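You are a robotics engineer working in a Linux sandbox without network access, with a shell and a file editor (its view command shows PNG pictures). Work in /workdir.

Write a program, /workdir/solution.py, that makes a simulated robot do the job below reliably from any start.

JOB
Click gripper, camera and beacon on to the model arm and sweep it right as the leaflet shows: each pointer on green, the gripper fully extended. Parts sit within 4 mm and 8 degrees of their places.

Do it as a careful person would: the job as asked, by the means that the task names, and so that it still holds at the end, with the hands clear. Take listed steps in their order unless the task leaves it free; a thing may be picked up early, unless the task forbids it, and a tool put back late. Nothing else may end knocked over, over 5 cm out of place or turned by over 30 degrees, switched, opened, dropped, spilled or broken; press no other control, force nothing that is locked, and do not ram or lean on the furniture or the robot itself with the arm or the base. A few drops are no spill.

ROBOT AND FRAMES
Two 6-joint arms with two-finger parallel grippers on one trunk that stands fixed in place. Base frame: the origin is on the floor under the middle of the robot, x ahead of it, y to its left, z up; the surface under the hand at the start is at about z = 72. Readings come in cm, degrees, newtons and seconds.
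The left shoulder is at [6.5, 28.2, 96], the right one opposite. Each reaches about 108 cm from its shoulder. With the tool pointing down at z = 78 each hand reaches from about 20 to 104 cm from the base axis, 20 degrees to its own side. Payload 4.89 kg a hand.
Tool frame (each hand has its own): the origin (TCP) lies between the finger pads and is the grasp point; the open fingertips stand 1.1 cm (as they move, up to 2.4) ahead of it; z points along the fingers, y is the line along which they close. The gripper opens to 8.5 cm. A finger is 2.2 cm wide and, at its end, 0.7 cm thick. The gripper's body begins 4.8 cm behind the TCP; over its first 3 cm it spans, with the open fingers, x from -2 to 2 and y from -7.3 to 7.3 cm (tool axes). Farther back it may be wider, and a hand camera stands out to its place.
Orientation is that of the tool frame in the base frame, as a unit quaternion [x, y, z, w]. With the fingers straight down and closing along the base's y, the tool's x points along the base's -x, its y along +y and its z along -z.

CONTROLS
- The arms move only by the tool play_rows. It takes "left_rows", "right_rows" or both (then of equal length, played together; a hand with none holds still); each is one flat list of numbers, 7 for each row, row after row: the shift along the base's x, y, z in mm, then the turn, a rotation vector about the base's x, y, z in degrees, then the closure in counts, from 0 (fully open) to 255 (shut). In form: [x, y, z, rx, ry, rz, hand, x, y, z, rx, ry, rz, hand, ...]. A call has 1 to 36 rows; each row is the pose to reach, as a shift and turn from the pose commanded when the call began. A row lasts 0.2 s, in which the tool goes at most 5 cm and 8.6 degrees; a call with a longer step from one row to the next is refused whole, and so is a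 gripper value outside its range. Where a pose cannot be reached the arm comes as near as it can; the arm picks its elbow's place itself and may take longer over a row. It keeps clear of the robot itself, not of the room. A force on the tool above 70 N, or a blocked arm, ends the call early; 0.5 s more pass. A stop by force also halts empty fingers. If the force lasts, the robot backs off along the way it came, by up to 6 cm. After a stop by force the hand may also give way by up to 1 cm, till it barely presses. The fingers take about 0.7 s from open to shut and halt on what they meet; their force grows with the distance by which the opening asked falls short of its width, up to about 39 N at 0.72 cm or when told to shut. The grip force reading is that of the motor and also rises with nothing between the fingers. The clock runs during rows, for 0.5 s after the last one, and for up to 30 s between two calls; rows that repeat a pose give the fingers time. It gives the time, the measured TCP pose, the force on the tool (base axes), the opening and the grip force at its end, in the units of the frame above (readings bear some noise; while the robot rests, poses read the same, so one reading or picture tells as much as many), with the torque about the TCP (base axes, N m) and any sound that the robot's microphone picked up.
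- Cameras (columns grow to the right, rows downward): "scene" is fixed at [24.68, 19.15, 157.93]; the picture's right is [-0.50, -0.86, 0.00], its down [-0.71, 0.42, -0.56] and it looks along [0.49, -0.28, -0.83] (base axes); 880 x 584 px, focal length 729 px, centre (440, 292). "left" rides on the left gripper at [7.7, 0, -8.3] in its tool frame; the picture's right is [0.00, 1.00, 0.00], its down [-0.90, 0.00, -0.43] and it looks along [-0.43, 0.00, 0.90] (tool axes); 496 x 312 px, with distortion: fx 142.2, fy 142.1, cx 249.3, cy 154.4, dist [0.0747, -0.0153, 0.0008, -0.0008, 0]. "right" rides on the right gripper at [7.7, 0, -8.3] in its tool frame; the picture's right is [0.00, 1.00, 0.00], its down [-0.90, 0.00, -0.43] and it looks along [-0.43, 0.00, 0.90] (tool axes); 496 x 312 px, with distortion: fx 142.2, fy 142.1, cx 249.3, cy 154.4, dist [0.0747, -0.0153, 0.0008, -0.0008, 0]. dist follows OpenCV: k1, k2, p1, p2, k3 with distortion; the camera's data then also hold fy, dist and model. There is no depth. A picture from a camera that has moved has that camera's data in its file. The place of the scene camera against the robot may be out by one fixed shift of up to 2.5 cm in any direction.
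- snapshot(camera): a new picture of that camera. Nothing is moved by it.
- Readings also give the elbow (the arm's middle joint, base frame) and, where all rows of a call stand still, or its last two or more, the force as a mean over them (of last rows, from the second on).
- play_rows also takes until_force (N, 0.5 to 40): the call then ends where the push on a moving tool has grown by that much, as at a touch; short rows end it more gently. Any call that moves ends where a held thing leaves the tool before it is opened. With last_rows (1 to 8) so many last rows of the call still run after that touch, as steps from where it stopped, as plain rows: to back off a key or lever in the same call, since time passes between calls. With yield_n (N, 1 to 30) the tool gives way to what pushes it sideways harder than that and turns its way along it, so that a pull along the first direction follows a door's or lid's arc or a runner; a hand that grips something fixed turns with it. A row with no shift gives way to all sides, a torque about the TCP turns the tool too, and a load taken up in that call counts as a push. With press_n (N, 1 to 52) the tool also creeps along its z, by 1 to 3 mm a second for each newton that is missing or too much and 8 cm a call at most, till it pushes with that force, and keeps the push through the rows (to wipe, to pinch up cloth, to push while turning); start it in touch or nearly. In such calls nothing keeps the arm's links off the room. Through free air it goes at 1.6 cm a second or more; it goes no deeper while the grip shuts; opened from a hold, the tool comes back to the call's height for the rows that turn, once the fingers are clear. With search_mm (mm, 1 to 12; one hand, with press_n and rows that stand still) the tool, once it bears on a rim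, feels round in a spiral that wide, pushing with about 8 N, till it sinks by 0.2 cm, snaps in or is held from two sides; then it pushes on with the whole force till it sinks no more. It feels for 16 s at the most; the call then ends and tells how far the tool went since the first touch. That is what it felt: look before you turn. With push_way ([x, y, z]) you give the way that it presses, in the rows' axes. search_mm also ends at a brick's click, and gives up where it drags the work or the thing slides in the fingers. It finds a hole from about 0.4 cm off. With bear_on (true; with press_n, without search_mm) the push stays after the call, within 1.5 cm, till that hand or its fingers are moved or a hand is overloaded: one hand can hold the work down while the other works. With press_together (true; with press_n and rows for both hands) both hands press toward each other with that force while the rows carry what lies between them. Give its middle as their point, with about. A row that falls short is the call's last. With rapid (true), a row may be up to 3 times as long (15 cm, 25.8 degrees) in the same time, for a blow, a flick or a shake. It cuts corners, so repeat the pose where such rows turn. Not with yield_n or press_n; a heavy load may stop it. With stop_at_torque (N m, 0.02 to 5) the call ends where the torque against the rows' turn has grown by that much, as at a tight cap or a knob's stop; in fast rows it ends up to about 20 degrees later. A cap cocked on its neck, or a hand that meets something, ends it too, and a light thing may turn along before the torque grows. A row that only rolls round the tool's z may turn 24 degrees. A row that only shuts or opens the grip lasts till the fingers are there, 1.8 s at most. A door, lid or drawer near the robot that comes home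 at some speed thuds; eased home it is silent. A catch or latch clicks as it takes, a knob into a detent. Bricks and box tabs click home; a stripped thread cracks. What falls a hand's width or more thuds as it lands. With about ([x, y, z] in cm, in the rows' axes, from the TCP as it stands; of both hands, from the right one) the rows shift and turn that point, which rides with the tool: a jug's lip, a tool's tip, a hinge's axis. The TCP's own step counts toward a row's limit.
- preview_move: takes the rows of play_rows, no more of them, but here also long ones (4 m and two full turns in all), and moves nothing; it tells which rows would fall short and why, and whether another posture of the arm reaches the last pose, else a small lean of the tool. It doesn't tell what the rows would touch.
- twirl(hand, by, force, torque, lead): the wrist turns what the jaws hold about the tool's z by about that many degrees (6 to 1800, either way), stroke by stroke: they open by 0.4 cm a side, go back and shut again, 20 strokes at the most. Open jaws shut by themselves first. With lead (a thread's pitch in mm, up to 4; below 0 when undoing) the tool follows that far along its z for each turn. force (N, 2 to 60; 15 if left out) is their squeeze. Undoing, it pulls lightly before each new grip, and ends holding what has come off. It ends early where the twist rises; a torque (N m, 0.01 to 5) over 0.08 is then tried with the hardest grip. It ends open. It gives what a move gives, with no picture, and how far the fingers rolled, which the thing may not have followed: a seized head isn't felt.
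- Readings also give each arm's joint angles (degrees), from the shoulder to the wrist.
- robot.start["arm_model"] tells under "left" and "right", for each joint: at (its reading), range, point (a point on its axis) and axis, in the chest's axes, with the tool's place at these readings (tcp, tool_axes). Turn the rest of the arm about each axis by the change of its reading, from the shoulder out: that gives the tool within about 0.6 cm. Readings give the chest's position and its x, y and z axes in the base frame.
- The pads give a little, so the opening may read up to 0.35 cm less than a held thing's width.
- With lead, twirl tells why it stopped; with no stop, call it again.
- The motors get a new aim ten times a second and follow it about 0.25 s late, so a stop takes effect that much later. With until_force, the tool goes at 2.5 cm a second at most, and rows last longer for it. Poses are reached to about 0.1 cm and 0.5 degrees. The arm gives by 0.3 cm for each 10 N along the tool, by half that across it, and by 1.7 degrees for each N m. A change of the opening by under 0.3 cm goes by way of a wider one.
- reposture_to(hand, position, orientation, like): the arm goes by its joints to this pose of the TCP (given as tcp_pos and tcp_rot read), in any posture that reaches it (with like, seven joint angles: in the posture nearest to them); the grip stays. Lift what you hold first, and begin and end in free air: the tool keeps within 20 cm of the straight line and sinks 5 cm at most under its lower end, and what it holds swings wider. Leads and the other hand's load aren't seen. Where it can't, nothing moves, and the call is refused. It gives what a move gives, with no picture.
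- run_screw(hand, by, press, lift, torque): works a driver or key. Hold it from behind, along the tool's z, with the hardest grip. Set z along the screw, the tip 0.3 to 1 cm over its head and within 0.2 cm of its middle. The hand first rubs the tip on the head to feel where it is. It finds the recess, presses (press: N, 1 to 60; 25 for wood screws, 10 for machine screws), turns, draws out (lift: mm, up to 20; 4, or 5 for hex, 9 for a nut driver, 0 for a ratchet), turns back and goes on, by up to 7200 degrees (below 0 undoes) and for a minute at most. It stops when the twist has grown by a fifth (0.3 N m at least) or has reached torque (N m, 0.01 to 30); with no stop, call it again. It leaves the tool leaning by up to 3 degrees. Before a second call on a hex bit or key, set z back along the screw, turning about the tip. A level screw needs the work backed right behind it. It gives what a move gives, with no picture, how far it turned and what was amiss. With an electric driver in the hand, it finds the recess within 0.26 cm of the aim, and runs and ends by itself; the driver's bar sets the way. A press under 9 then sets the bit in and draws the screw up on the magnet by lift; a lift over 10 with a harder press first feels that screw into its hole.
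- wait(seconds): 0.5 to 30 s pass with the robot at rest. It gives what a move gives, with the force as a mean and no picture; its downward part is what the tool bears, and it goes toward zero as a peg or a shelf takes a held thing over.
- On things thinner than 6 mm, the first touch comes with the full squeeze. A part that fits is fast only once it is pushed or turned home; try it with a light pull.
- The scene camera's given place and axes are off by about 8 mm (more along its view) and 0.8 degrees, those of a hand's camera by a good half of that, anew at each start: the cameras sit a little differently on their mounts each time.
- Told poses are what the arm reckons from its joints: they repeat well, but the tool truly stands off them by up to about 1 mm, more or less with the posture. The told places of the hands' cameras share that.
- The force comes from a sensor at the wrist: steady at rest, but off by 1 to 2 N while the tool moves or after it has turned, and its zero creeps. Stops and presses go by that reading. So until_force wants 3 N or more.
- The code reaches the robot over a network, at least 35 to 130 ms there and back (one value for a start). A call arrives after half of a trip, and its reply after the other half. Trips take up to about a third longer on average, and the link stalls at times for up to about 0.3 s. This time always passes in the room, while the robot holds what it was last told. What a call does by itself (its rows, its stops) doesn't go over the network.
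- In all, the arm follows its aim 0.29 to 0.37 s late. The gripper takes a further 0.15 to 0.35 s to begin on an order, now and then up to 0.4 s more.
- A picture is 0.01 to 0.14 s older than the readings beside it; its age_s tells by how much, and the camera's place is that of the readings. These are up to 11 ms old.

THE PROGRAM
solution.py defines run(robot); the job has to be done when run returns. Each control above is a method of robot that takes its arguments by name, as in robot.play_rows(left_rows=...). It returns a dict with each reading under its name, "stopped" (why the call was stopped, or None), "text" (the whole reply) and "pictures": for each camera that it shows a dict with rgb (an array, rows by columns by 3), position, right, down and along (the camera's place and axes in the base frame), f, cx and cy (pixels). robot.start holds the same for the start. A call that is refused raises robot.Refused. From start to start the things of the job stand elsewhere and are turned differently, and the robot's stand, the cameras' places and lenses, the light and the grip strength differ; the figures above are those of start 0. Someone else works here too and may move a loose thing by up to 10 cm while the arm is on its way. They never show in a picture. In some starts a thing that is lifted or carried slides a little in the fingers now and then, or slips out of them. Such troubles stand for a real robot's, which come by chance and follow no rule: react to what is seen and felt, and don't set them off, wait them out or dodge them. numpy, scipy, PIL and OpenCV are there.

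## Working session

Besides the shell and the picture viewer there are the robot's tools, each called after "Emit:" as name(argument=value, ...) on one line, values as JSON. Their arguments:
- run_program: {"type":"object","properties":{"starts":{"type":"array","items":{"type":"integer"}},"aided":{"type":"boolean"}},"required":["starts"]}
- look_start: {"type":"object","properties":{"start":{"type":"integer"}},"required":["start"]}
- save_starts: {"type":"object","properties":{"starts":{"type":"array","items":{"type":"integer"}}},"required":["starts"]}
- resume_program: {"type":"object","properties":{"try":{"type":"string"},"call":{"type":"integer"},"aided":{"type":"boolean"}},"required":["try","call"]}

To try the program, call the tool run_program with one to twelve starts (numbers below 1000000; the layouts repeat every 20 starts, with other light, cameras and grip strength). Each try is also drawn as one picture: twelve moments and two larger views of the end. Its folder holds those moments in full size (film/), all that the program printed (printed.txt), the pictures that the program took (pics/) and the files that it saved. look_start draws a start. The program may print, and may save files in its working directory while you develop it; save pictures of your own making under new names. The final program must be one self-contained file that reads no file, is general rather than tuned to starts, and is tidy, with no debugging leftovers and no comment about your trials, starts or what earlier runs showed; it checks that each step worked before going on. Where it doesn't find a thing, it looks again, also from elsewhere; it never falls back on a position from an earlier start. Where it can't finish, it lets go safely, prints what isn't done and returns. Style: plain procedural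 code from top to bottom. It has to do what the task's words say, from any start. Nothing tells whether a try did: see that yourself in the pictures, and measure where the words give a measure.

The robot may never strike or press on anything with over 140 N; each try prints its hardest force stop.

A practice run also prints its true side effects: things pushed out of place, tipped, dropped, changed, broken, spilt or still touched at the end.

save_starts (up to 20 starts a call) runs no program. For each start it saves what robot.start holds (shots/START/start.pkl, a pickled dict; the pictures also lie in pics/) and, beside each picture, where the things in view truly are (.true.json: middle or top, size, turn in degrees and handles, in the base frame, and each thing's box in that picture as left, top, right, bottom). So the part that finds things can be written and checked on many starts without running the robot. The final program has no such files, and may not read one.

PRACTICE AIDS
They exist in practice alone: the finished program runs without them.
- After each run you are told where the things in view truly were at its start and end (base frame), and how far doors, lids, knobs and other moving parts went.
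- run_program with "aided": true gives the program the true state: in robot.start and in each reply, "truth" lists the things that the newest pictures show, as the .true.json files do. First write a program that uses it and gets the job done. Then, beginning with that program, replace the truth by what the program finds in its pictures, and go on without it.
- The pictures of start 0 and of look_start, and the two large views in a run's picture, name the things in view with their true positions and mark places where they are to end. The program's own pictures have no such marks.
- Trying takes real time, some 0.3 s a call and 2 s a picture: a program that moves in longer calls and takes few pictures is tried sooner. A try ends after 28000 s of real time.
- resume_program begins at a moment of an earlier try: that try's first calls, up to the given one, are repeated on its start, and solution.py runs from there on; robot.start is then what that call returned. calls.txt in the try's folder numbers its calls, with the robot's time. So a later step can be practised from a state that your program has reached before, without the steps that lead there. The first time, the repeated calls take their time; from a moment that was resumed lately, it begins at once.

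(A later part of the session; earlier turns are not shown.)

View /workdir/w/a.png

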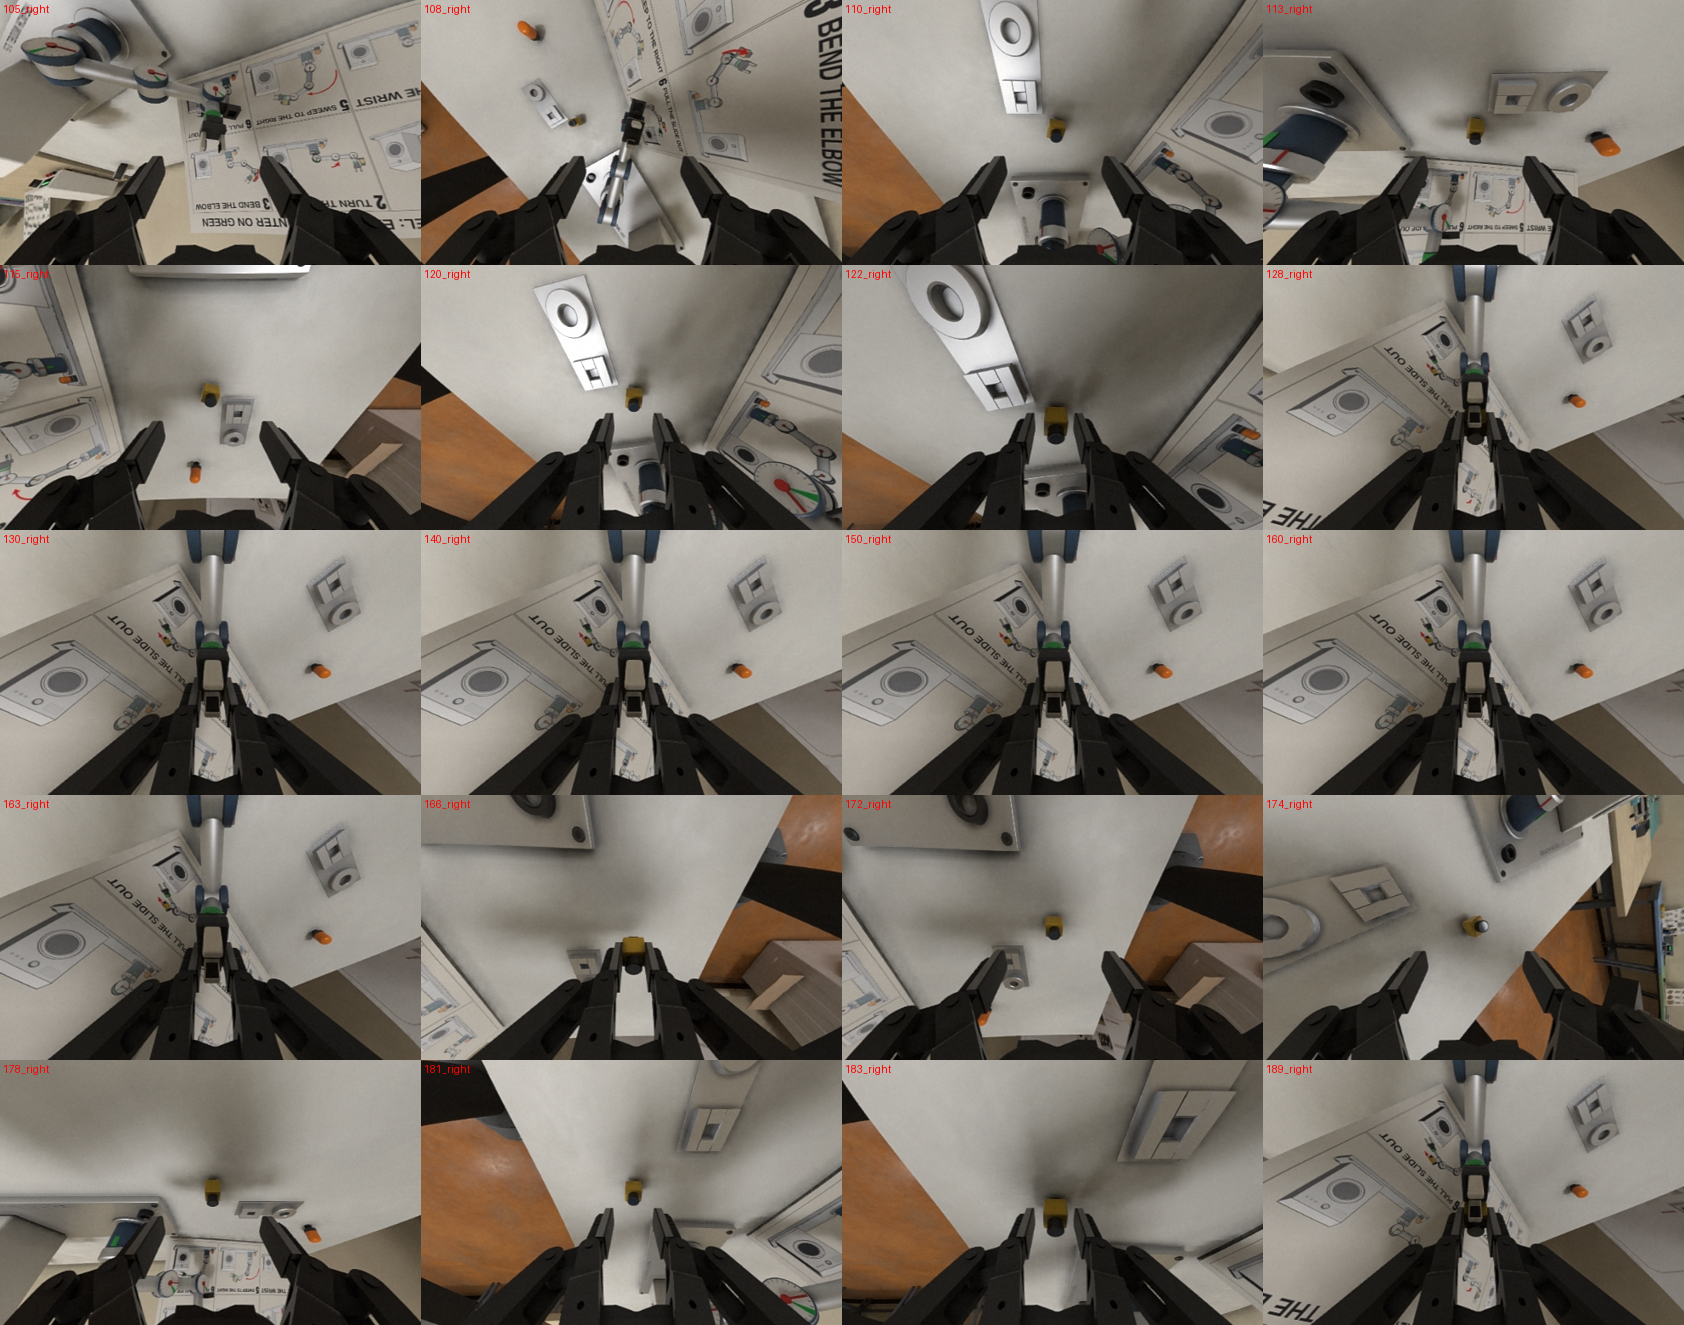

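View /workdir/w/b.png

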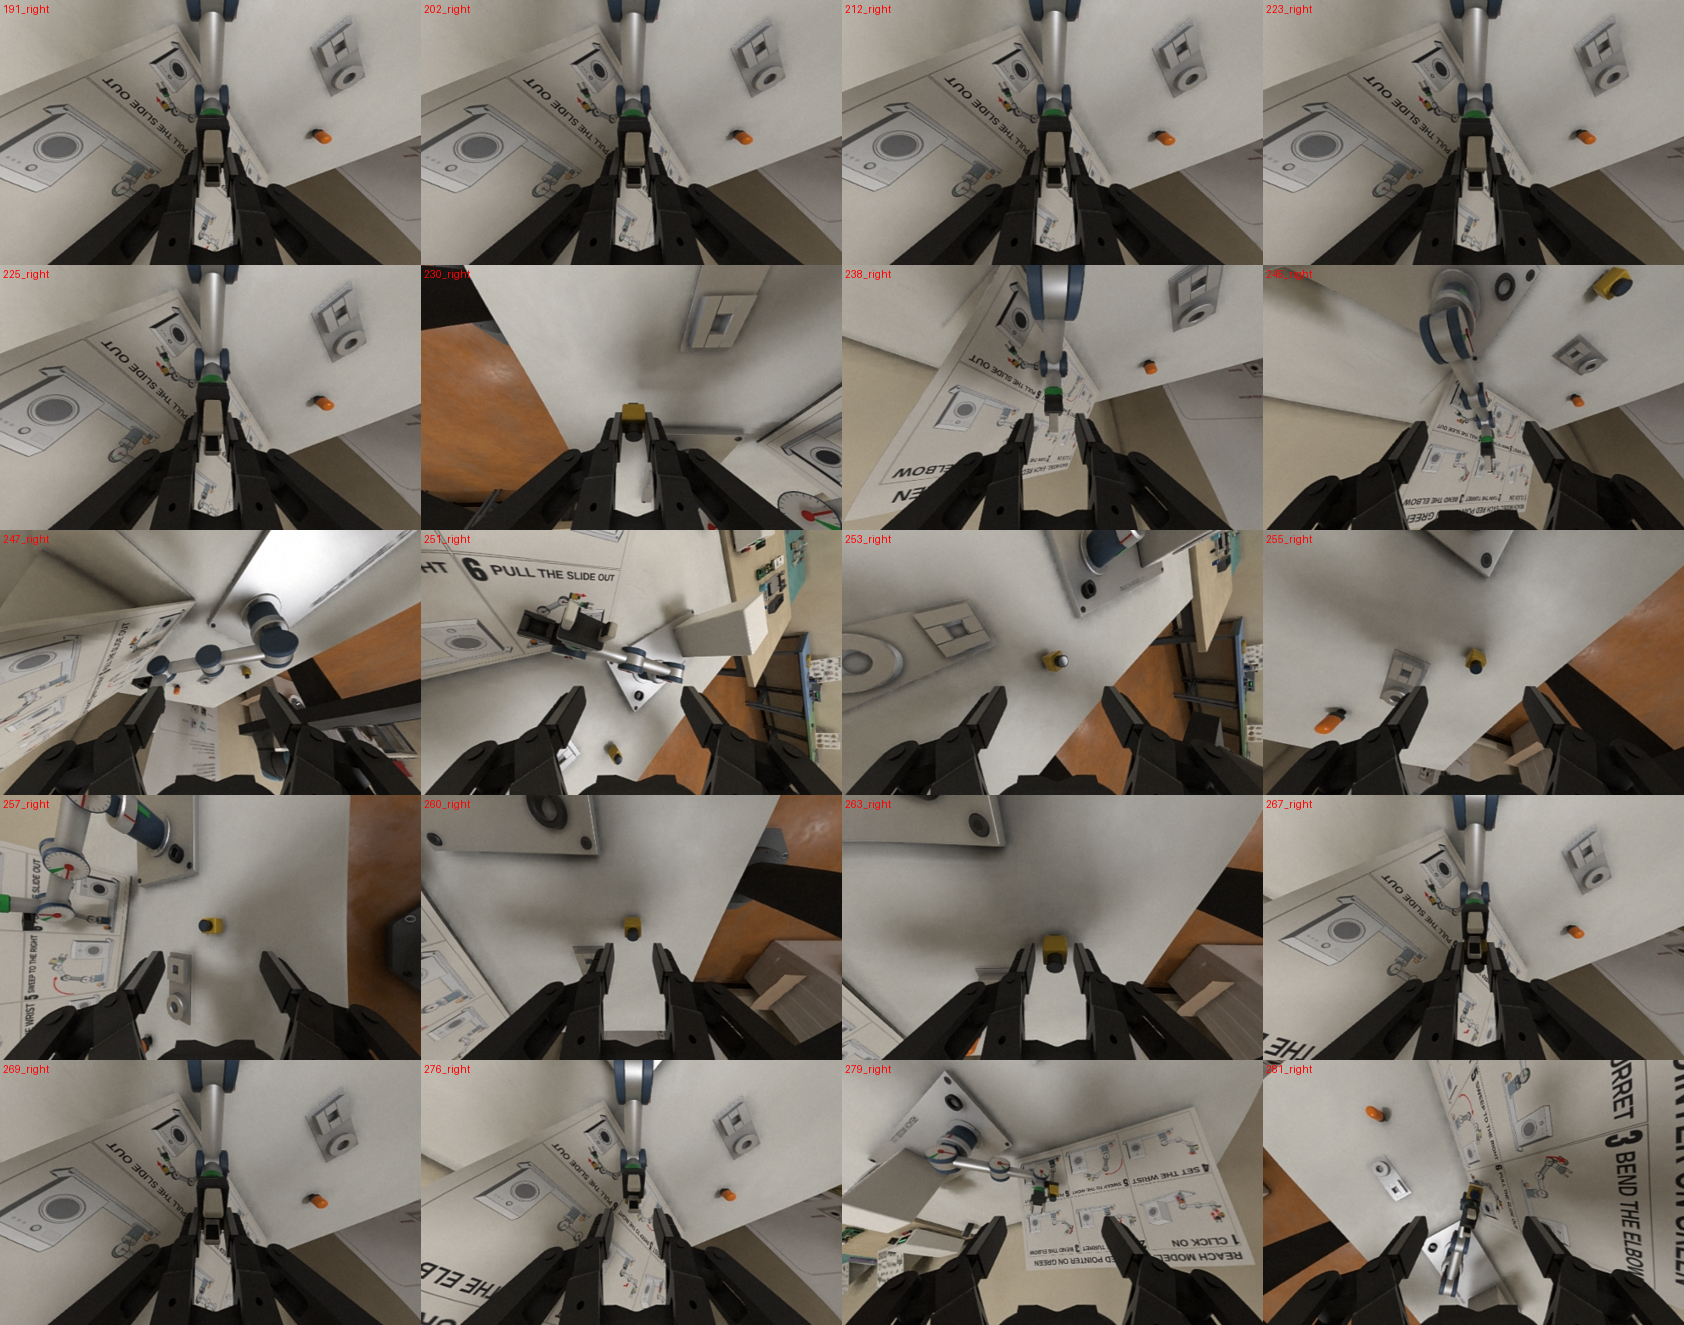

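```bash
cd /workdir; ls w/src; cat w/build.py; grep -n "^def " solution.py
```

```text
00_head.py
10_frames.py
20_things.py
30_pictures.py
40_arms.py
50_moves.py
60_finding.py
70_looking.py
80_plans.py
90_steps.py
import glob,sys
s=''.join(open(f).read() for f in sorted(glob.glob('/workdir/w/src/*.py')))
mode=sys.argv[1] if len(sys.argv)>1 else 'dev'
RES=''
HAR=''
if mode.startswith('slide'):
    c=mode[5:].split(',')
    HAR='    import harness; harness.install(globals(), rec, %s)\n'%(dict(zip(('gripper','camera','beacon'),map(int,c))) if c[0] else None)
if len(sys.argv)>2:
    RES=f'''    devrun.resume(globals(), {sys.argv[2]}, {sys.argv[3]})
'''
if mode!='final':
    s+=f'''

_run = run
def run(robot):
    import sys, traceback
    sys.path.insert(0, '/workdir/w')
    import devrun, hooks
    rec = devrun.Rec(robot); hooks.install(globals(), rec, {mode=='dev'}, {int(mode[4:] or 1) if mode.startswith('drop') else 0})
{RES}{HAR}    try: _run(rec)
    except Exception: traceback.print_exc(file=sys.stdout)
'''
open('/workdir/solution.py','w').write(s); print(len(s.splitlines()))
26:def frame(shift=(0, 0, 0), turn=(0, 0, 0)):
34:def spin(axis, angle):
38:def carry(pose, points):
42:def unit(vector):
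46:def dot(a, b):
50:def difference(start, end):
56:def straight(start, end, step=1.0):
64:def solid(colour, points):
73:def span(extent):
77:def block(colour, x, y, z, bevel=0.0):
84:def ring(width, level, centre=(0, 0)):
90:def post(colour, width, z, centre=(0, 0)):
95:def disc(colour, width, x, centre=(0, 0)):
100:def rod(colour, width, y):
105:def dome(colour, width, z):
111:def placed(pieces):
121:def first_hit(solids, rays):
139:def dial(width):
144:def mirrored(body):
209:def link_frames(base, joints):
217:def corners_of(name):
221:def fingertip(opening):
227:def hand_solids(opening):
238:def hand_balls(opening):
266:def camera_frame(picture):
273:def balanced(rgb):
283:def pixels_of(view, points):
295:def read(image, pixels):
301:def outline(body, step):
313:def find_edges(view, solids, wanted, reach):
358:def measure_arm(start, side):
369:def posture(arm, tools):
388:def skeleton(arm, angles):
406:def strain(arm, tools):
414:def least_gap(points, radii, solids):
427:def clearance(arm, tools, balls, solids):
435:def model_solids(cell, without=()):
443:def seat_of(cell, name):
447:def loose_solids(cell, but=None):
451:def standing_model(cell, without=()):
455:def room(cell):
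463:def obstacles(cell, but=None):
470:def take_readings(cell, reply):
477:def listen(cell, hand):
487:def follow(cell, hand, tools, **options):
503:def move(cell, hand, goal, step=1.0, **options):
507:def set_opening(hand, opening):
512:def work_fingers(cell, hand, opening):
517:def arrived(hand):
526:def swept(arm, start, end):
538:def load_balls(hand):
547:def detour(cell, arm, ends, is_clear):
566:def tightened(arm, stops, is_clear):
580:def route(cell, hand, goal, margin):
601:def travel(cell, hand, goal, margin=0.1):
609:def park(cell, hand):
616:def make_view(hand, picture):
622:def snapshot(cell, hand):
626:def from_base(view):
631:def from_tool(view):
635:def own_hand(view, with_load=True):
643:def known_solids(cell, view, but=None):
648:def fit(views, bodies, frames_at, backdrops, spread, reaches):
678:def best_of(results):
683:def changed_model(cell, change):
687:def fit_model(cell, views, slack, reaches, least=MATCH):
701:def fit_link(cell, views, link, joints, free):
715:def find_joints(cell, views):
728:def measure_model(cell, views):
738:def fit_mount(cell, hand, views):
755:def fit_part(cell, name, pose, views, spread, reaches):
768:def fit_hold(cell, hand, view):
789:def resting_poses(name, spot, tilt, rolls=(0, 45, 90, 135)):
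798:def fit_resting(cell, name, spot, views):
812:def uncovered(view, solids):
824:def showing(view, colour):
837:def layers(views, images, points):
842:def colour_map(views, masks, colour, height):
848:def blobs(share, size):
853:def find_model(cell, views):
874:def find_spots(cell, name, views):
891:def find_leaflet(cell, views):
923:def use(cell, hand):
938:def model_middle(cell):
942:def look(cell, target, distance, count, views=()):
967:def survey(cell):
987:def look_at_model(cell, views=(), count=2):
999:def use_nearer(cell, point):
1004:def look_at_part(cell, name, guess):
1028:def look_at_seat(cell, name):
1038:def locate(cell, name):
1048:def begin(robot):
1064:def take_stock(cell):
1084:def supposing(cell, **changes):
1089:def pinch(roll, pitch, height, depth, shift, width):
1094:def covered(grasp, width, band, face=0.0):
1101:def backed(tools):
1106:def raised(tools, way):
1110:def way_out(pose):
1115:def tightness(gaps, least):
1119:def hand_costs(cell):
1124:def cheapest(cell, costs, extra):
1141:def exact_grasps(name, pitches, floor):
1158:def plan_carry(cell, name, grasps, source, targets):
1187:def plan_seating(cell, name, source):
1191:def free_spots(cell, name):
1206:def plan_standing(cell, name):
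1217:def plan_shifting(cell, name):
1238:def handle_of(joint):
1251:def plan_stroke(cell, joint, goal):
1283:def open_fingers(cell, hand):
1287:def draw_back(cell, hand):
1292:def let_go(cell, hand):
1297:def holding(cell, hand):
1306:def still_there(cell, name):
1314:def pick_up(cell, name, plan):
1338:def bring_over(cell, hand, place, height):
1349:def within_reach(cell, hand, pose):
1357:def set_down(cell, hand, pose):
1369:def put_away(cell, hand):
1378:def shift_part(cell, name):
1400:def fetch_from_under(cell, name):
1416:def push_home(cell, hand, home, way):
1433:def leave_latched(cell, hand, way):
1447:def seating_pose(cell, hand, place):
1456:def insert(cell, hand, plan):
1493:def check_seat(cell, name, views=()):
1507:def fold_up(cell):
1515:def is_on(cell, name):
1519:def mind_parts(cell):
1527:def click_on(cell, name):
1561:def part_order(cell):
1570:def joint_is_set(cell, joint, goal, tolerance=TOLERANCE):
1574:def lead(cell, plan, end):
1587:def stroke(cell, joint, plan):
1609:def set_joint(cell, joint, goal=GOAL):
1626:def inspect(cell):
1633:def undone(cell):
1638:def work(cell):
1649:def clear_hands(cell):
1655:def run(robot):
```

```bash
cd /workdir; sed -n 1280,1666p solution.py
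```

```text
# ---------------------------------------------------------------- clicking parts on

def open_fingers(cell, hand):
    work_fingers(cell, hand, min(max(hand.opening, 2) + SPARE, FULLY_OPEN))


def draw_back(cell, hand):
    hand.held = None
    move(cell, hand, hand.aim @ frame(-Z * STANDOFF), 0.8)


def let_go(cell, hand):
    open_fingers(cell, hand)
    draw_back(cell, hand)


def holding(cell, hand):
    """Whether the part is still between the fingers; if it is not, it is taken to lie somewhere below."""
    if hand.held and hand.opening < 0.6:
        cell.loose[hand.held] = frame((hand.tool @ hand.hold)[:3, 3] * [1, 1, 0] + Z * cell.table)
        cell.matches.pop(hand.held, None)
        hand.held = None
    return hand.held is not None


def still_there(cell, name):
    """Checks and refines a loose part's frame in one more picture. After a failure it is taken to be hidden, not gone."""
    pose, match = fit_part(cell, name, cell.loose[name], [snapshot(cell, cell.hand)], (0.1, 0.1, 0.05, 0.5, 0.5, 2), (3, 2, 1.5))
    if match > ROUGH_MATCH:
        cell.loose[name] = pose
    return match > ROUGH_MATCH or cell.failures > 0


def pick_up(cell, name, plan):
    """Takes a part and lifts it. False if it was not where it had been, or was not caught or kept as planned."""
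    hand, part = plan.hand, PARTS[name]
    work_fingers(cell, hand, plan.width + SPARE)
    if not (travel(cell, hand, cell.loose[name] @ plan.grasp @ frame(-Z * STANDOFF)) and still_there(cell, name)):
        return False
    standoff = hand.aim
    if move(cell, hand, cell.loose[name] @ plan.grasp, 0.5, until_force=6) and still_there(cell, name):
        work_fingers(cell, hand, 0)
        if part.symmetry > 90 and abs(hand.opening - part.widths[0] - part.widths[90] + plan.width - 0.03) < 0.1:
            cell.loose[name] = cell.loose[name] @ spin(Z, 90)
        elif -0.2 < hand.opening - plan.width < 0.3:
            pose = cell.loose.pop(name)
            off = (inv(hand.tool) @ pose - inv(plan.grasp)) @ np.r_[Z * part.middle, 1]
            hand.held, hand.hold = name, frame(off[:3] * [1, 0, 1]) @ inv(plan.grasp)
            move(cell, hand, frame(Z * 3.5) @ hand.aim, 0.5)
            if holding(cell, hand) and abs(hand.opening - plan.width) > 0.35:
                set_down(cell, hand, pose)
            return holding(cell, hand)
        work_fingers(cell, hand, plan.width + SPARE)
    move(cell, hand, standoff, 0.8)
    return False


def bring_over(cell, hand, place, height):
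    """Carries the held part to a height over a place and measures its hold there. Returns the view, or None."""
    for _ in range(3):
        if holding(cell, hand) and travel(cell, hand, place @ frame(Z * height) @ inv(hand.hold)) and holding(cell, hand):
            view = snapshot(cell, hand)
            fit_hold(cell, hand, view)
            return view
    holding(cell, hand)
    return None


def within_reach(cell, hand, pose):
    """Whether the hand can put the part down at a frame as it now holds it, and open there."""
    tool, solids = pose @ inv(hand.hold), obstacles(cell)
    return (np.isfinite(strain(hand.arm, raised(tool, way_out(pose)))).all()
            and clearance(hand.arm, tool, hand_balls(round(hand.opening, 1)), solids) > 0.05
            and clearance(hand.arm, backed(tool), hand_balls(round(hand.opening + SPARE, 1)), solids).min() > 0.1)


def set_down(cell, hand, pose):
    """Stands the held part on the table. False if it is still held."""
    name = hand.held
    if within_reach(cell, hand, pose) and travel(cell, hand, frame(Z * 3.5) @ pose @ inv(hand.hold)) and holding(cell, hand):
        fit_hold(cell, hand, snapshot(cell, hand))
        move(cell, hand, frame(-Z * 0.1) @ pose @ inv(hand.hold), 0.3, until_force=5)
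        if holding(cell, hand):
            cell.loose[name] = hand.tool @ hand.hold
            let_go(cell, hand)
    return not holding(cell, hand)


def put_away(cell, hand):
    """Stands whatever the hand holds on a free spot of the table."""
    if holding(cell, hand):
        for spot, yaw in product(free_spots(cell, hand.held), range(0, 360, 30)):
            if set_down(cell, hand, frame(spot, Z * yaw)):
                return
        raise Stuck(f"there is no room to put the {hand.held} down")


def shift_part(cell, name):
    """Takes a part that rests awkwardly and lays it where it is easily seen and reached. False if no hand gets at it."""
    plan = plan_shifting(cell, name)
    if not plan:
        return False
    hand = plan.hand
    use(cell, hand)
    work_fingers(cell, hand, plan.width + SPARE)
    if travel(cell, hand, plan.grasp @ frame(-Z * STANDOFF)):
        if not move(cell, hand, plan.grasp, 0.5, until_force=6):
            move(cell, hand, hand.aim @ frame(-Z * 0.5))
        work_fingers(cell, hand, 0)
        if hand.opening > 0.6:
            hand.held, hand.hold = name, inv(hand.tool) @ cell.loose.pop(name)
            move(cell, hand, frame(Z * 3.5) @ hand.aim, 0.5)
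            set_down(cell, hand, plan.target)
        else:
            let_go(cell, hand)
    cell.matches.pop(name, None)
    return True


def fetch_from_under(cell, name):
    """Swings or lifts the model's arm to get at a part under it, and takes the arm back again."""
    if not plan_shifting(supposing(cell, base=frame(-Z * 60) @ cell.base), name):
        raise Stuck(f"the {name} is out of reach")
    before = cell.joints
    for joint in ("turret", "shoulder"):
        set_joint(cell, joint, ASIDE)
        locate(cell, name)
        fetched = shift_part(cell, name)
        put_away(cell, cell.hand)
        set_joint(cell, joint, before)
        if fetched:
            return
    raise Stuck(f"no hand can get at the {name}")


def push_home(cell, hand, home, way):
    """Pushes the part along its seat's axis, never far ahead of where it has got, and gives way to the seat's rim.

    Returns how far short of its seat it came to a halt."""
    at_rest, stalls, free = hand.force, 0, True
    short = dot(hand.tool[:3, 3] - home[:3, 3], way)
    while free and stalls < 4 and short > -0.5 and holding(cell, hand):
        free = move(cell, hand, frame(way * (short - 0.35 - 0.07 * stalls)) @ home, 0.12)
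        if cell.latched[hand.held]:
            return 0.0
        before, short = short, dot(hand.tool[:3, 3] - home[:3, 3], way)
        stalls = stalls + 1 if before - short < 0.06 else 0
        aside = np.cross(way, np.cross(hand.force - at_rest, way))
        home = frame(unit(aside) * np.clip(0.04 * (norm(aside) - 1.2), 0, 0.1)) @ home
    return short if holding(cell, hand) else np.inf


def leave_latched(cell, hand, way):
    """Lets go of a part that has sunk into its seat. If it is not latched then, it is gripped and pushed anew."""
    name = hand.held
    for tries_left in (2, 1, 0):
        grip = frame(way * 0.1) @ hand.tool
        open_fingers(cell, hand)
        if cell.latched[name] or not (hand.held and tries_left):
            break
        move(cell, hand, grip, 0.2)
        work_fingers(cell, hand, 0)
        push_home(cell, hand, frame(-way * 0.2) @ grip, way)
    draw_back(cell, hand)


def seating_pose(cell, hand, place):
    """The tool frame that puts the held part at a place, leaning a little if the hand needs the room. None if it finds none."""
    for lean in (0, 1.5, -1.5, 3, -3, 4.5, -4.5):
        pose = place @ spin(hand.hold[1, :3], lean)
        if within_reach(cell, hand, pose):
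            return pose @ inv(hand.hold)
    return None


def insert(cell, hand, plan):
    """Lines the held part up with its seat by sight, pushes it on and lets go. False if it does not go on."""
    name, depth = hand.held, PARTS[hand.held].depth
    cell.latched[name] = False

    def place(nudge=(0, 0)):
        return seat_of(cell, name) @ frame((*nudge, 0)) @ plan.turn

    view = bring_over(cell, hand, place(), depth + 2.5)
    if view and not fit_model(cell, [view], 0.1, (4, 3, 2, 1.5), ROUGH_MATCH):
        look_at_model(cell)
        view = bring_over(cell, hand, place(), depth + 2.5)
    if not view:
        return False
    way = place()[:3, 2]
    for nudge in ((0, 0), (0, 0), (0, 0.18), (0, -0.18), (0.18, 0), (-0.18, 0)):
        home = seating_pose(cell, hand, place())
        if home is None or abs(hand.opening - plan.width) > 0.35:
            break
        move(cell, hand, frame(way * (depth + 0.55)) @ home, 0.4)
        if not holding(cell, hand):
            break
        view = snapshot(cell, hand)
        fit_hold(cell, hand, view)
        if not fit_model(cell, [view], 0.06, (3, 2, 1.5), ROUGH_MATCH):
            break
        home, way = seating_pose(cell, hand, place(nudge)), place()[:3, 2]
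        if home is not None:
            move(cell, hand, frame(way * (depth + 0.2)) @ home, 0.2)
            if push_home(cell, hand, home, way) < 0.25:
                leave_latched(cell, hand, way)
                return True
            move(cell, hand, frame(way * (depth + 0.8)) @ home, 0.3)
    move(cell, hand, frame(way * 2) @ hand.aim, 0.5)
    return cell.latched[name] and not holding(cell, hand)


def check_seat(cell, name, views=()):
    """Measures a seated part, if need be twice. It is booked as loose unless it has latched and sits true."""
    others = [other for other in cell.seated if other != name]
    for count in (3, 6):
        views = look_at_model(cell, look(cell, carry(seat_of(cell, name), Z * 1.5), 16, count, views))
        seat = seat_of(cell, name)
        pose, match = fit_part(supposing(cell, seated=others), name, seat, views, (0.2, 0.2, 0.3, 4, 4, 4), (4, 3, 2, 1.5))
        shift, turn = difference(seat, pose)
        if cell.latched[name] and match > ROUGH_MATCH and norm(shift) < 0.3 and norm(turn) < 7:
            return
    cell.seated, cell.matches[name] = others, match
    cell.loose[name] = pose if match > MATCH else frame(seat[:3, 3] * [1, 1, 0] + Z * cell.table)


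def fold_up(cell):
    """Brings the model's arm back on to its stops, where it does not give way to a push, and the slide out of the way."""
    for joint in ("shoulder", "wrist", "elbow"):
        set_joint(cell, joint, PACKED)
    if cell.joints[-1] > 0.6:
        set_joint(cell, "slide", PACKED)


def is_on(cell, name):
    return name in cell.seated and cell.latched[name]


def mind_parts(cell):
    """Breaks the work off if a seated part has been heard to come off."""
    for name in cell.seated:
        if not cell.latched[name]:
            check_seat(cell, name)
            raise Stuck(f"the {name} has come off")


def click_on(cell, name):
    """Takes a part to its seat; one that cannot go there as it rests is first stood or laid elsewhere."""
    missed = 0
    for attempt in range(16):
        mind_parts(cell)
        if PARTS[name].link:
            fold_up(cell)
        cell.failures = missed + attempt // 4
        locate(cell, name)
        exact = cell.matches[name] > (MATCH if attempt < 4 else FAIR_MATCH) and missed < 3
        direct = exact and plan_seating(cell, name, cell.loose[name])
        plan = direct or exact and plan_standing(cell, name)
        if not plan:
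            if not shift_part(cell, name):
                fetch_from_under(cell, name)
            missed = 0
        else:
            use(cell, plan.hand)
            if not pick_up(cell, name, plan):
                missed += 1
            elif not direct:
                set_down(cell, plan.hand, plan.target @ plan.turn)
            elif insert(cell, plan.hand, plan):
                cell.loose.pop(name, None)
                cell.seated.append(name)
                check_seat(cell, name, [snapshot(cell, plan.hand)])
                if is_on(cell, name):
                    return
            else:
                missed += holding(cell, plan.hand)
        put_away(cell, cell.hand)
    raise Stuck(f"the {name} does not click on")


def part_order(cell):
    """The parts as listed, unless the gripper would bar the way to the camera's seat."""
    if plan_seating(supposing(cell, seated=["gripper"]), "camera", seat_of(cell, "camera")):
        return list(PARTS)
    return ["camera", "gripper", "beacon"]


# ---------------------------------------------------------------- setting joints

def joint_is_set(cell, joint, goal, tolerance=TOLERANCE):
    return (abs(cell.joints - goal) < tolerance)[JOINTS.index(joint)]


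def lead(cell, plan, end):
    """Pinches the link and leads it to a setting of the joints, as long as it follows easily."""
    hand, at_rest = plan.hand, plan.hand.force
    work_fingers(cell, hand, 0)
    settings = np.linspace(cell.joints, end, int(np.max(abs(end - cell.joints) / PACE)) + 2)[1:]
    for stretch in np.array_split(settings, len(settings) // 10 + 1):
        if abs(hand.opening - plan.width) > 0.4 or norm(hand.force - at_rest) > 30:
            return
        if not follow(cell, hand, [link_frames(cell.base, joints)[plan.link] @ plan.grasp for joints in stretch]):
            return
        cell.joints = stretch[-1]


def stroke(cell, joint, plan):
    """Takes a link along its joint's path; a turret that has strayed from its mark is drawn back on the way."""
    hand = plan.hand

    def grasp():
        return link_frames(cell.base, cell.joints)[plan.link] @ plan.grasp

    work_fingers(cell, hand, plan.width + SPARE)
    if not (travel(cell, hand, grasp() @ frame(-Z * STANDOFF))
            and fit_model(cell, [snapshot(cell, hand)], 0.08, (3, 2, 1.5), ROUGH_MATCH)):
        return
    standoff, end = hand.aim, cell.joints.copy()
    if abs(end[0] - GOAL[0]) < 10:
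        end[0] = GOAL[0]
    end[JOINTS.index(joint)] = plan.end
    if move(cell, hand, grasp(), 0.5, until_force=6):
        lead(cell, plan, end)
        let_go(cell, hand)
    else:
        move(cell, hand, standoff, 0.8)


def set_joint(cell, joint, goal=GOAL):
    """Moves a joint until it is seen at its goal. The slide is drawn against its stop even if it seems to be there."""
    for attempt in range(6):
        mind_parts(cell)
        if joint_is_set(cell, joint, goal) and (attempt or joint != "slide"):
            return
        cell.failures = max(attempt - 1, 0)
        plan = plan_stroke(cell, joint, goal[JOINTS.index(joint)])
        use(cell, plan.hand)
        stroke(cell, joint, plan)
        look_at_model(cell, count=3)
    if not joint_is_set(cell, joint, goal):
        raise Stuck(f"the {joint} does not come to its mark")


# ---------------------------------------------------------------- the job

def inspect(cell):
    """Measures every joint and every seated part anew."""
    for name in cell.seated:
        check_seat(cell, name)
    look_at_model(cell, count=4)


def undone(cell):
    return ([f"the {name} is not clicked on" for name in PARTS if not is_on(cell, name)]
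            + [f"the {joint} is not set" for joint in LEAFLET_ORDER if not joint_is_set(cell, joint, GOAL, LAST_TOLERANCE)])


def work(cell):
    """Clicks on the parts that are not on yet, and then sets the joints."""
    take_stock(cell)
    for name in part_order(cell):
        if not is_on(cell, name):
            click_on(cell, name)
    for joint in LEAFLET_ORDER:
        set_joint(cell, joint)
    inspect(cell)


def clear_hands(cell):
    for hand in cell.hands.values():
        put_away(cell, hand)
        park(cell, hand)


def run(robot):
    cell = begin(robot)
    for _ in range(5):
        for stage in (work, clear_hands):
            try:
                stage(cell)
            except (Stuck, robot.Refused) as trouble:
                print("Stopped:", trouble)
        if not undone(cell):
            print("Done.")
            return
    print("Not done:", "; ".join(undone(cell)))
```

```bash
cd /workdir; sed -n 1,262p solution.py
```

```text
"""Clicks three parts on to a model arm and sets its joints as its leaflet shows.

Everything is found with the hand cameras: colours give a rough place, and outlines fitted to the
edges in close pictures give the exact one. Lengths are in cm, angles in degrees, frames 4 x 4.
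"""
from functools import lru_cache
from itertools import combinations, product
from types import SimpleNamespace

import cv2
import numpy as np
from numpy.linalg import inv, norm
from scipy.spatial import ConvexHull
from scipy.spatial.transform import Rotation


class Stuck(Exception):
    """A step cannot be carried out."""


# ---------------------------------------------------------------- frames and solids

X, Y, Z = np.eye(3)


def frame(shift=(0, 0, 0), turn=(0, 0, 0)):
    """A 4 x 4 frame from a shift and a rotation vector."""
    out = np.eye(4)
    out[:3, :3] = cv2.Rodrigues(np.radians(np.array(turn, float)))[0]
    out[:3, 3] = shift
    return out


def spin(axis, angle):
    return frame(turn=np.asarray(axis) * angle)


def carry(pose, points):
    return np.asarray(points) @ pose[:3, :3].T + pose[:3, 3]


def unit(vector):
    return vector / np.maximum(norm(vector, axis=-1, keepdims=True), 1e-9)


def dot(a, b):
    return (a * b).sum(-1)


def difference(start, end):
    """The shift and the rotation vector that lead from one frame to another."""
    turn = Rotation.from_matrix(end[:3, :3] @ start[:3, :3].T)
    return end[:3, 3] - start[:3, 3], turn.as_rotvec(degrees=True)


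def straight(start, end, step=1.0):
    """Frames along the line between two frames, about a step apart."""
    shift, turn = difference(start, end)
    count = int(max(norm(shift) / step, norm(turn) / (3 * step))) + 1
    return [frame(start[:3, 3] + shift * k / count, turn * k / count) @ frame(-start[:3, 3]) @ start
            for k in range(1, count + 1)]


def solid(colour, points):
    """A convex body, kept both as its corners and as its bounding planes."""
    points = np.array(points, float)
    planes = np.unique(ConvexHull(points).equations.round(6), axis=0)
    centre = points.mean(0)
    return SimpleNamespace(colour=colour, points=points, planes=planes, centre=centre,
                           radius=norm(points - centre, axis=1).max())


def span(extent):
    return extent if isinstance(extent, tuple) else (-extent / 2, extent / 2)


def block(colour, x, y, z, bevel=0.0):
    """A box; each extent is a (from, to) pair or a width about zero."""
    corners = np.array(list(product(span(x), span(y), span(z))), float)
    inward = bevel * np.sign(corners.mean(0) - corners)
    return solid(colour, np.unique(np.vstack([corners + inward * (1 - axis) for axis in np.eye(3)]), axis=0))


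def ring(width, level, centre=(0, 0)):
    angle = np.arange(24) * np.pi / 12
    return np.c_[centre[0] + width * 0.503 * np.cos(angle),
                 centre[1] + width * 0.503 * np.sin(angle), np.full(24, level)]


def post(colour, width, z, centre=(0, 0)):
    """A cylinder along z."""
    return solid(colour, np.vstack([ring(width, level, centre) for level in span(z)]))


def disc(colour, width, x, centre=(0, 0)):
    """A cylinder along x."""
    return solid(colour, post(colour, width, x, centre).points[:, [2, 0, 1]])


def rod(colour, width, y):
    """A cylinder along y."""
    return solid(colour, post(colour, width, y).points[:, [1, 2, 0]])


def dome(colour, width, z):
    """A cylinder along z with a round top."""
    rings = [ring(width * np.cos(a), z[1] - width / 2 * (1 - np.sin(a))) for a in np.radians([0, 20, 40, 60, 80])]
    return solid(colour, np.vstack(rings + [ring(width, z[0])]))


def placed(pieces):
    """The solids of (frame, solids) pairs, each moved to its frame."""
    out = []
    for pose, solids in pieces:
        back = inv(pose)
        out += [SimpleNamespace(colour=s.colour, points=carry(pose, s.points), planes=s.planes @ back,
                                centre=carry(pose, s.centre), radius=s.radius) for s in solids]
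    return out


def first_hit(solids, rays):
    """For each ray from the origin the index of the first solid that it meets, or -1, and how squarely it does."""
    rays = unit(rays)
    depth, index, square = np.full(len(rays), np.inf), np.full(len(rays), -1), np.ones(len(rays))
    for k, body in enumerate(solids):
        near = np.flatnonzero(body.centre @ body.centre - (rays @ body.centre) ** 2 < body.radius ** 2)
        if len(near):
            slope = rays[near] @ body.planes[:, :3].T + 1e-12
            reach = -body.planes[:, 3] / slope
            face = np.arange(len(near)), np.where(slope < 0, reach, -np.inf).argmax(1)
            enter = reach[face]
            hit = (enter > 0) & (enter < np.where(slope > 0, reach, np.inf).min(1)) & (enter < depth[near])
            depth[near[hit]], index[near[hit]], square[near[hit]] = enter[hit], k, -slope[face][hit]
    return index, square


# ---------------------------------------------------------------- the model arm, its parts and the robot's hand

def dial(width):
    return [disc("grey", width - 0.05, 1.56), disc("blue", width, (0.78, 1.69)), disc("blue", width, (-1.69, -0.78)),
            disc("white", width - 0.21, (-1.72, -1.69)), disc("red", 0.78, (-1.93, -1.69))]


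def mirrored(body):
    return [body, solid(body.colour, body.points * [-1, -1, 1])]


UPPER_TUBE, FOREARM_TUBE = rod("grey", 2.3, (0, 9.5)), rod("grey", 2.13, (0, 8.5))
BARREL, COLLAR = post("grey", 2.1, (0, 3.77)), post("green", 2.38, (3.8, 4.82))
# The solids of base, turret, upper arm, forearm, wrist and slide, each in its link's frame.
LINKS = [
    [block("grey", (-8, 7), (-29.5, 7.5), (0, 1.2)), block("white", 10, (-28, -15.85), (1.2, 17.85)),
     disc("black", 5.75, (-5.2, -4), (-21.55, 9.43)), post("grey", 6.8, (1.2, 1.8)), post("blue", 4.69, (1.8, 6)),
     post("black", 2.33, (1.2, 2.2), (-4.8, 4.5)),
     *[post("black", 0.9, (1.2, 1.38), screw) for screw in product((-7.11, 6.12), (6.59, -28.64))]],
    [post("grey", 4.98, (6, 7.35)), *mirrored(block("blue", (0.77, 1.6), 2.2, (7.35, 10.5)))],
    [*dial(4.27), UPPER_TUBE],
    [*dial(3.88), FOREARM_TUBE],
    [*dial(3.51), BARREL, block("black", 2.1, (1.95, 4.04), (1.71, 2.59)), block("black", 2.1, (0.8, 1.95), (1.71, 1.98))],
    [COLLAR, post("grey", 1.2, (0.7, 3.8)), block("grey", 0.9, 0.9, (4.8, 5.6))],
]
# Coloured spots by which the model is first found: colour, link, place.
LANDMARKS = [("blue", 0, (0, 0, 4)), ("black", 0, (-4.8, 4.5, 2)), ("black", 0, (-5.2, -21.55, 9.43)),
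             ("blue", 2, (0, 0, 0)), ("blue", 3, (0, 0, 0)), ("blue", 4, (0, 0, 0)), ("green", 5, (0, 0, 4.4))]
# Joint k carries link k + 1.
JOINTS = ["turret", "shoulder", "elbow", "wrist", "slide"]
# The joints as the model comes packed, where they uncover the table under its arm, and with the pointers on green.
PACKED = np.array([-45.0, 0.0, 0.0, 90.0, 0.0])
ASIDE = np.array([-14.0, 83.0, 0.0, 90.0, 0.0])
GOAL = np.array([0.0, 105.0, 45.0, 45.0, 3.0])
# How closely a joint is set, and how far it may have strayed at the end; the green reaches 8 degrees either way.
TOLERANCE = np.array([3.2, 3.2, 3.2, 3.2, 0.2])
LAST_TOLERANCE = np.array([4.0, 4.0, 4.0, 4.0, 0.2])
# Settings over the whole range of each joint.
SETTINGS = [range(-45, 1, 9), range(0, 136, 9), range(0, 111, 10), range(-30, 91, 10), np.linspace(0, 3, 5)]
# How far a joint is led in one row, and how far past its goal, since hand and arm give a little.
PACE = np.array([2.0, 2.0, 2.0, 2.0, 0.15])
OVERRUN = np.array([0.3, 0.3, 2.5, 3.7, 0.45])
LEAFLET_ORDER = ["turret", "elbow", "wrist", "shoulder", "slide"]

# A part's frame lies in its foot. It is pinched between two heights (band) of faces so wide (face), with the pads
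# set off sideways by one of its shifts and no lower than its floor; widths gives its width for each roll of the
# hand. It goes on to its seat by depth, and fits there again after each turn by symmetry.
PARTS = {
    "gripper": SimpleNamespace(
        solids=[block("black", 2.15, 2.15, (0, 1)), block("black", 2.15, 2.96, (1, 2.22), 0.14),
                *mirrored(block("white", 1, (0.9, 1.33), (2.12, 4.4), 0.07)),
                *mirrored(block("black", 0.82, (0.79, 0.9), (3.3, 4.3)))],
        colour="black", middle=1.4, band=(1.0, 2.22), floor=0.4, widths={0: 2.96, 90: 2.15, 180: 2.96, 270: 2.15},
        face=1.9, shifts=(0,), symmetry=180, link=5, seat=frame((0, 0, 4.8)), depth=0.8),
    "camera": SimpleNamespace(
        solids=[block("black", 1, 1, (0, 0.62)), block("yellow", 2.17, 1.95, (0.62, 2.8), 0.14),
                post("black", 1.46, (2.8, 3.78))],
        colour="yellow", middle=1.8, band=(0.62, 2.8), floor=0.4, widths={0: 1.95, 90: 2.17, 180: 1.95, 270: 2.17},
        face=1.9, shifts=(0, -0.25, 0.25, -0.45, 0.45, -0.7, 0.7), symmetry=180, link=4, seat=frame((0, 3, 2)), depth=0.6),
    "beacon": SimpleNamespace(
        solids=[post("black", 1.25, (0, 1)), post("black", 2.33, (1, 1.6)), dome("orange", 2.13, (1.6, 3.85))],
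        colour="orange", middle=2.6, band=(1.62, 2.8), floor=1.62, widths=dict.fromkeys(range(0, 360, 30), 2.13),
        face=0.3, shifts=(0,), symmetry=30, link=0, seat=frame((-4.8, 4.5, 1.2)), depth=1.0),
}
# The leaflet leans back from its lower edge, which lies along y.
LEAFLET_WIDTH, LEAFLET_TOP = 42.0, np.array([13.5, 0.0, 26.5])
# The hand's widest opening, how much wider than a thing it opens, and from how far it closes in on it.
FULLY_OPEN, SPARE, STANDOFF = 8.5, 1.6, 5.0
# Fingers that stay this high over a part's foot clear its seat and the block in which it may stand.
HIGH_FLOOR = 1.35


def link_frames(base, joints):
    turret = base @ spin(Z, joints[0])
    upper = turret @ frame((0, 0, 10.5), X * joints[1])
    fore = upper @ frame((0, 9.5, 0), X * joints[2])
    wrist = fore @ frame((0, 8.5, 0), X * (joints[3] - 90))
    return np.array([base, turret, upper, fore, wrist, wrist @ frame(Z * joints[4])])


def corners_of(name):
    return np.vstack([s.points for s in PARTS[name].solids])


def fingertip(opening):
    """How far the fingertips stand ahead of the TCP."""
    return 1.1 + 0.93 * (np.sqrt(5.715 ** 2 - (opening / 2 - 0.5) ** 2) - 4.31)


@lru_cache(maxsize=None)
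def hand_solids(opening):
    """Pads, fingers, palm and boxes of the hand in the tool frame."""
    tip, side = fingertip(opening), opening / 2
    linkage = [(side + 0.2, tip - 3.8), (side + 3.2, tip - 4.3), (7.3, -7.5), (6.5, -9.5), (0.7, -8)]
    return [*mirrored(block("black", 2.2, (side, side + 0.7), (tip - 3.75, tip))),
            *mirrored(block("hand", 1.5, (side + 0.7, side + 1.6), (tip - 3.9, tip - 0.6))),
            *mirrored(solid("hand", [(x, y, z) for x in (-1.95, 1.95) for y, z in linkage])),
            block("hand", 4, 7.4, (-8, -4.8)), block("hand", (-5.2, -3), 4, (-12.3, -8))]


@lru_cache(maxsize=None)
def hand_balls(opening):
    """The hand as rows of x, y, z and radius, with a margin on all but the fingers."""
    balls = [(0, 0, z, 4.8) for z in (-11, -15, -19)] + [(x, 0, -9.8, 3.4) for x in (4.5, 8.2)]
    for body, margin in zip(hand_solids(opening), (0, 0, 0, 0, 0.05, 0.05, 0.4, 0.6)):
        points = np.vstack([np.linspace(a, b, int(norm(b - a) / 0.6) + 2) for a, b in combinations(body.points, 2)])
        points = points[np.argsort(-norm(points - body.centre, axis=1))]
        points = points[np.unique((points / (0.6 + 6 * min(margin, 0.15))).round(), axis=0, return_index=True)[1]]
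        balls += [(*point, margin) for point in points]
    return np.array(balls)


# ---------------------------------------------------------------- pictures

# Colours as they look beside the table's white.
COLOURS = {"table": (1.0, 1.0, 1.0), "white": (0.9, 0.9, 0.88), "grey": (0.78, 0.77, 0.75),
           "black": (0.17, 0.17, 0.17), "blue": (0.26, 0.34, 0.45), "green": (0.16, 0.62, 0.24),
           "red": (0.72, 0.17, 0.17), "yellow": (0.75, 0.58, 0.14), "orange": (0.95, 0.44, 0.13)}
# From RGB to a damped brightness and two colour differences.
OPPONENT = np.array([[0.2, 0.3, 0.1], [0.7, -0.7, 0.0], [0.35, 0.35, -0.7]])
# The range of hue and the least saturation by which a colour is told.
HUES = {"orange": (8, 33, 0.6), "yellow": (35, 62, 0.55), "green": (95, 165, 0.4), "blue": (190, 240, 0.22)}
# Shares of an outline that match, from a thing that is barely made out to one that is found for certain.
FAINT_MATCH, ROUGH_MATCH, FAIR_MATCH, MATCH, GOOD_MATCH = 0.14, 0.25, 0.39, 0.46, 0.64
# A map of the ground within the robot's reach.
CELL = 0.4
```

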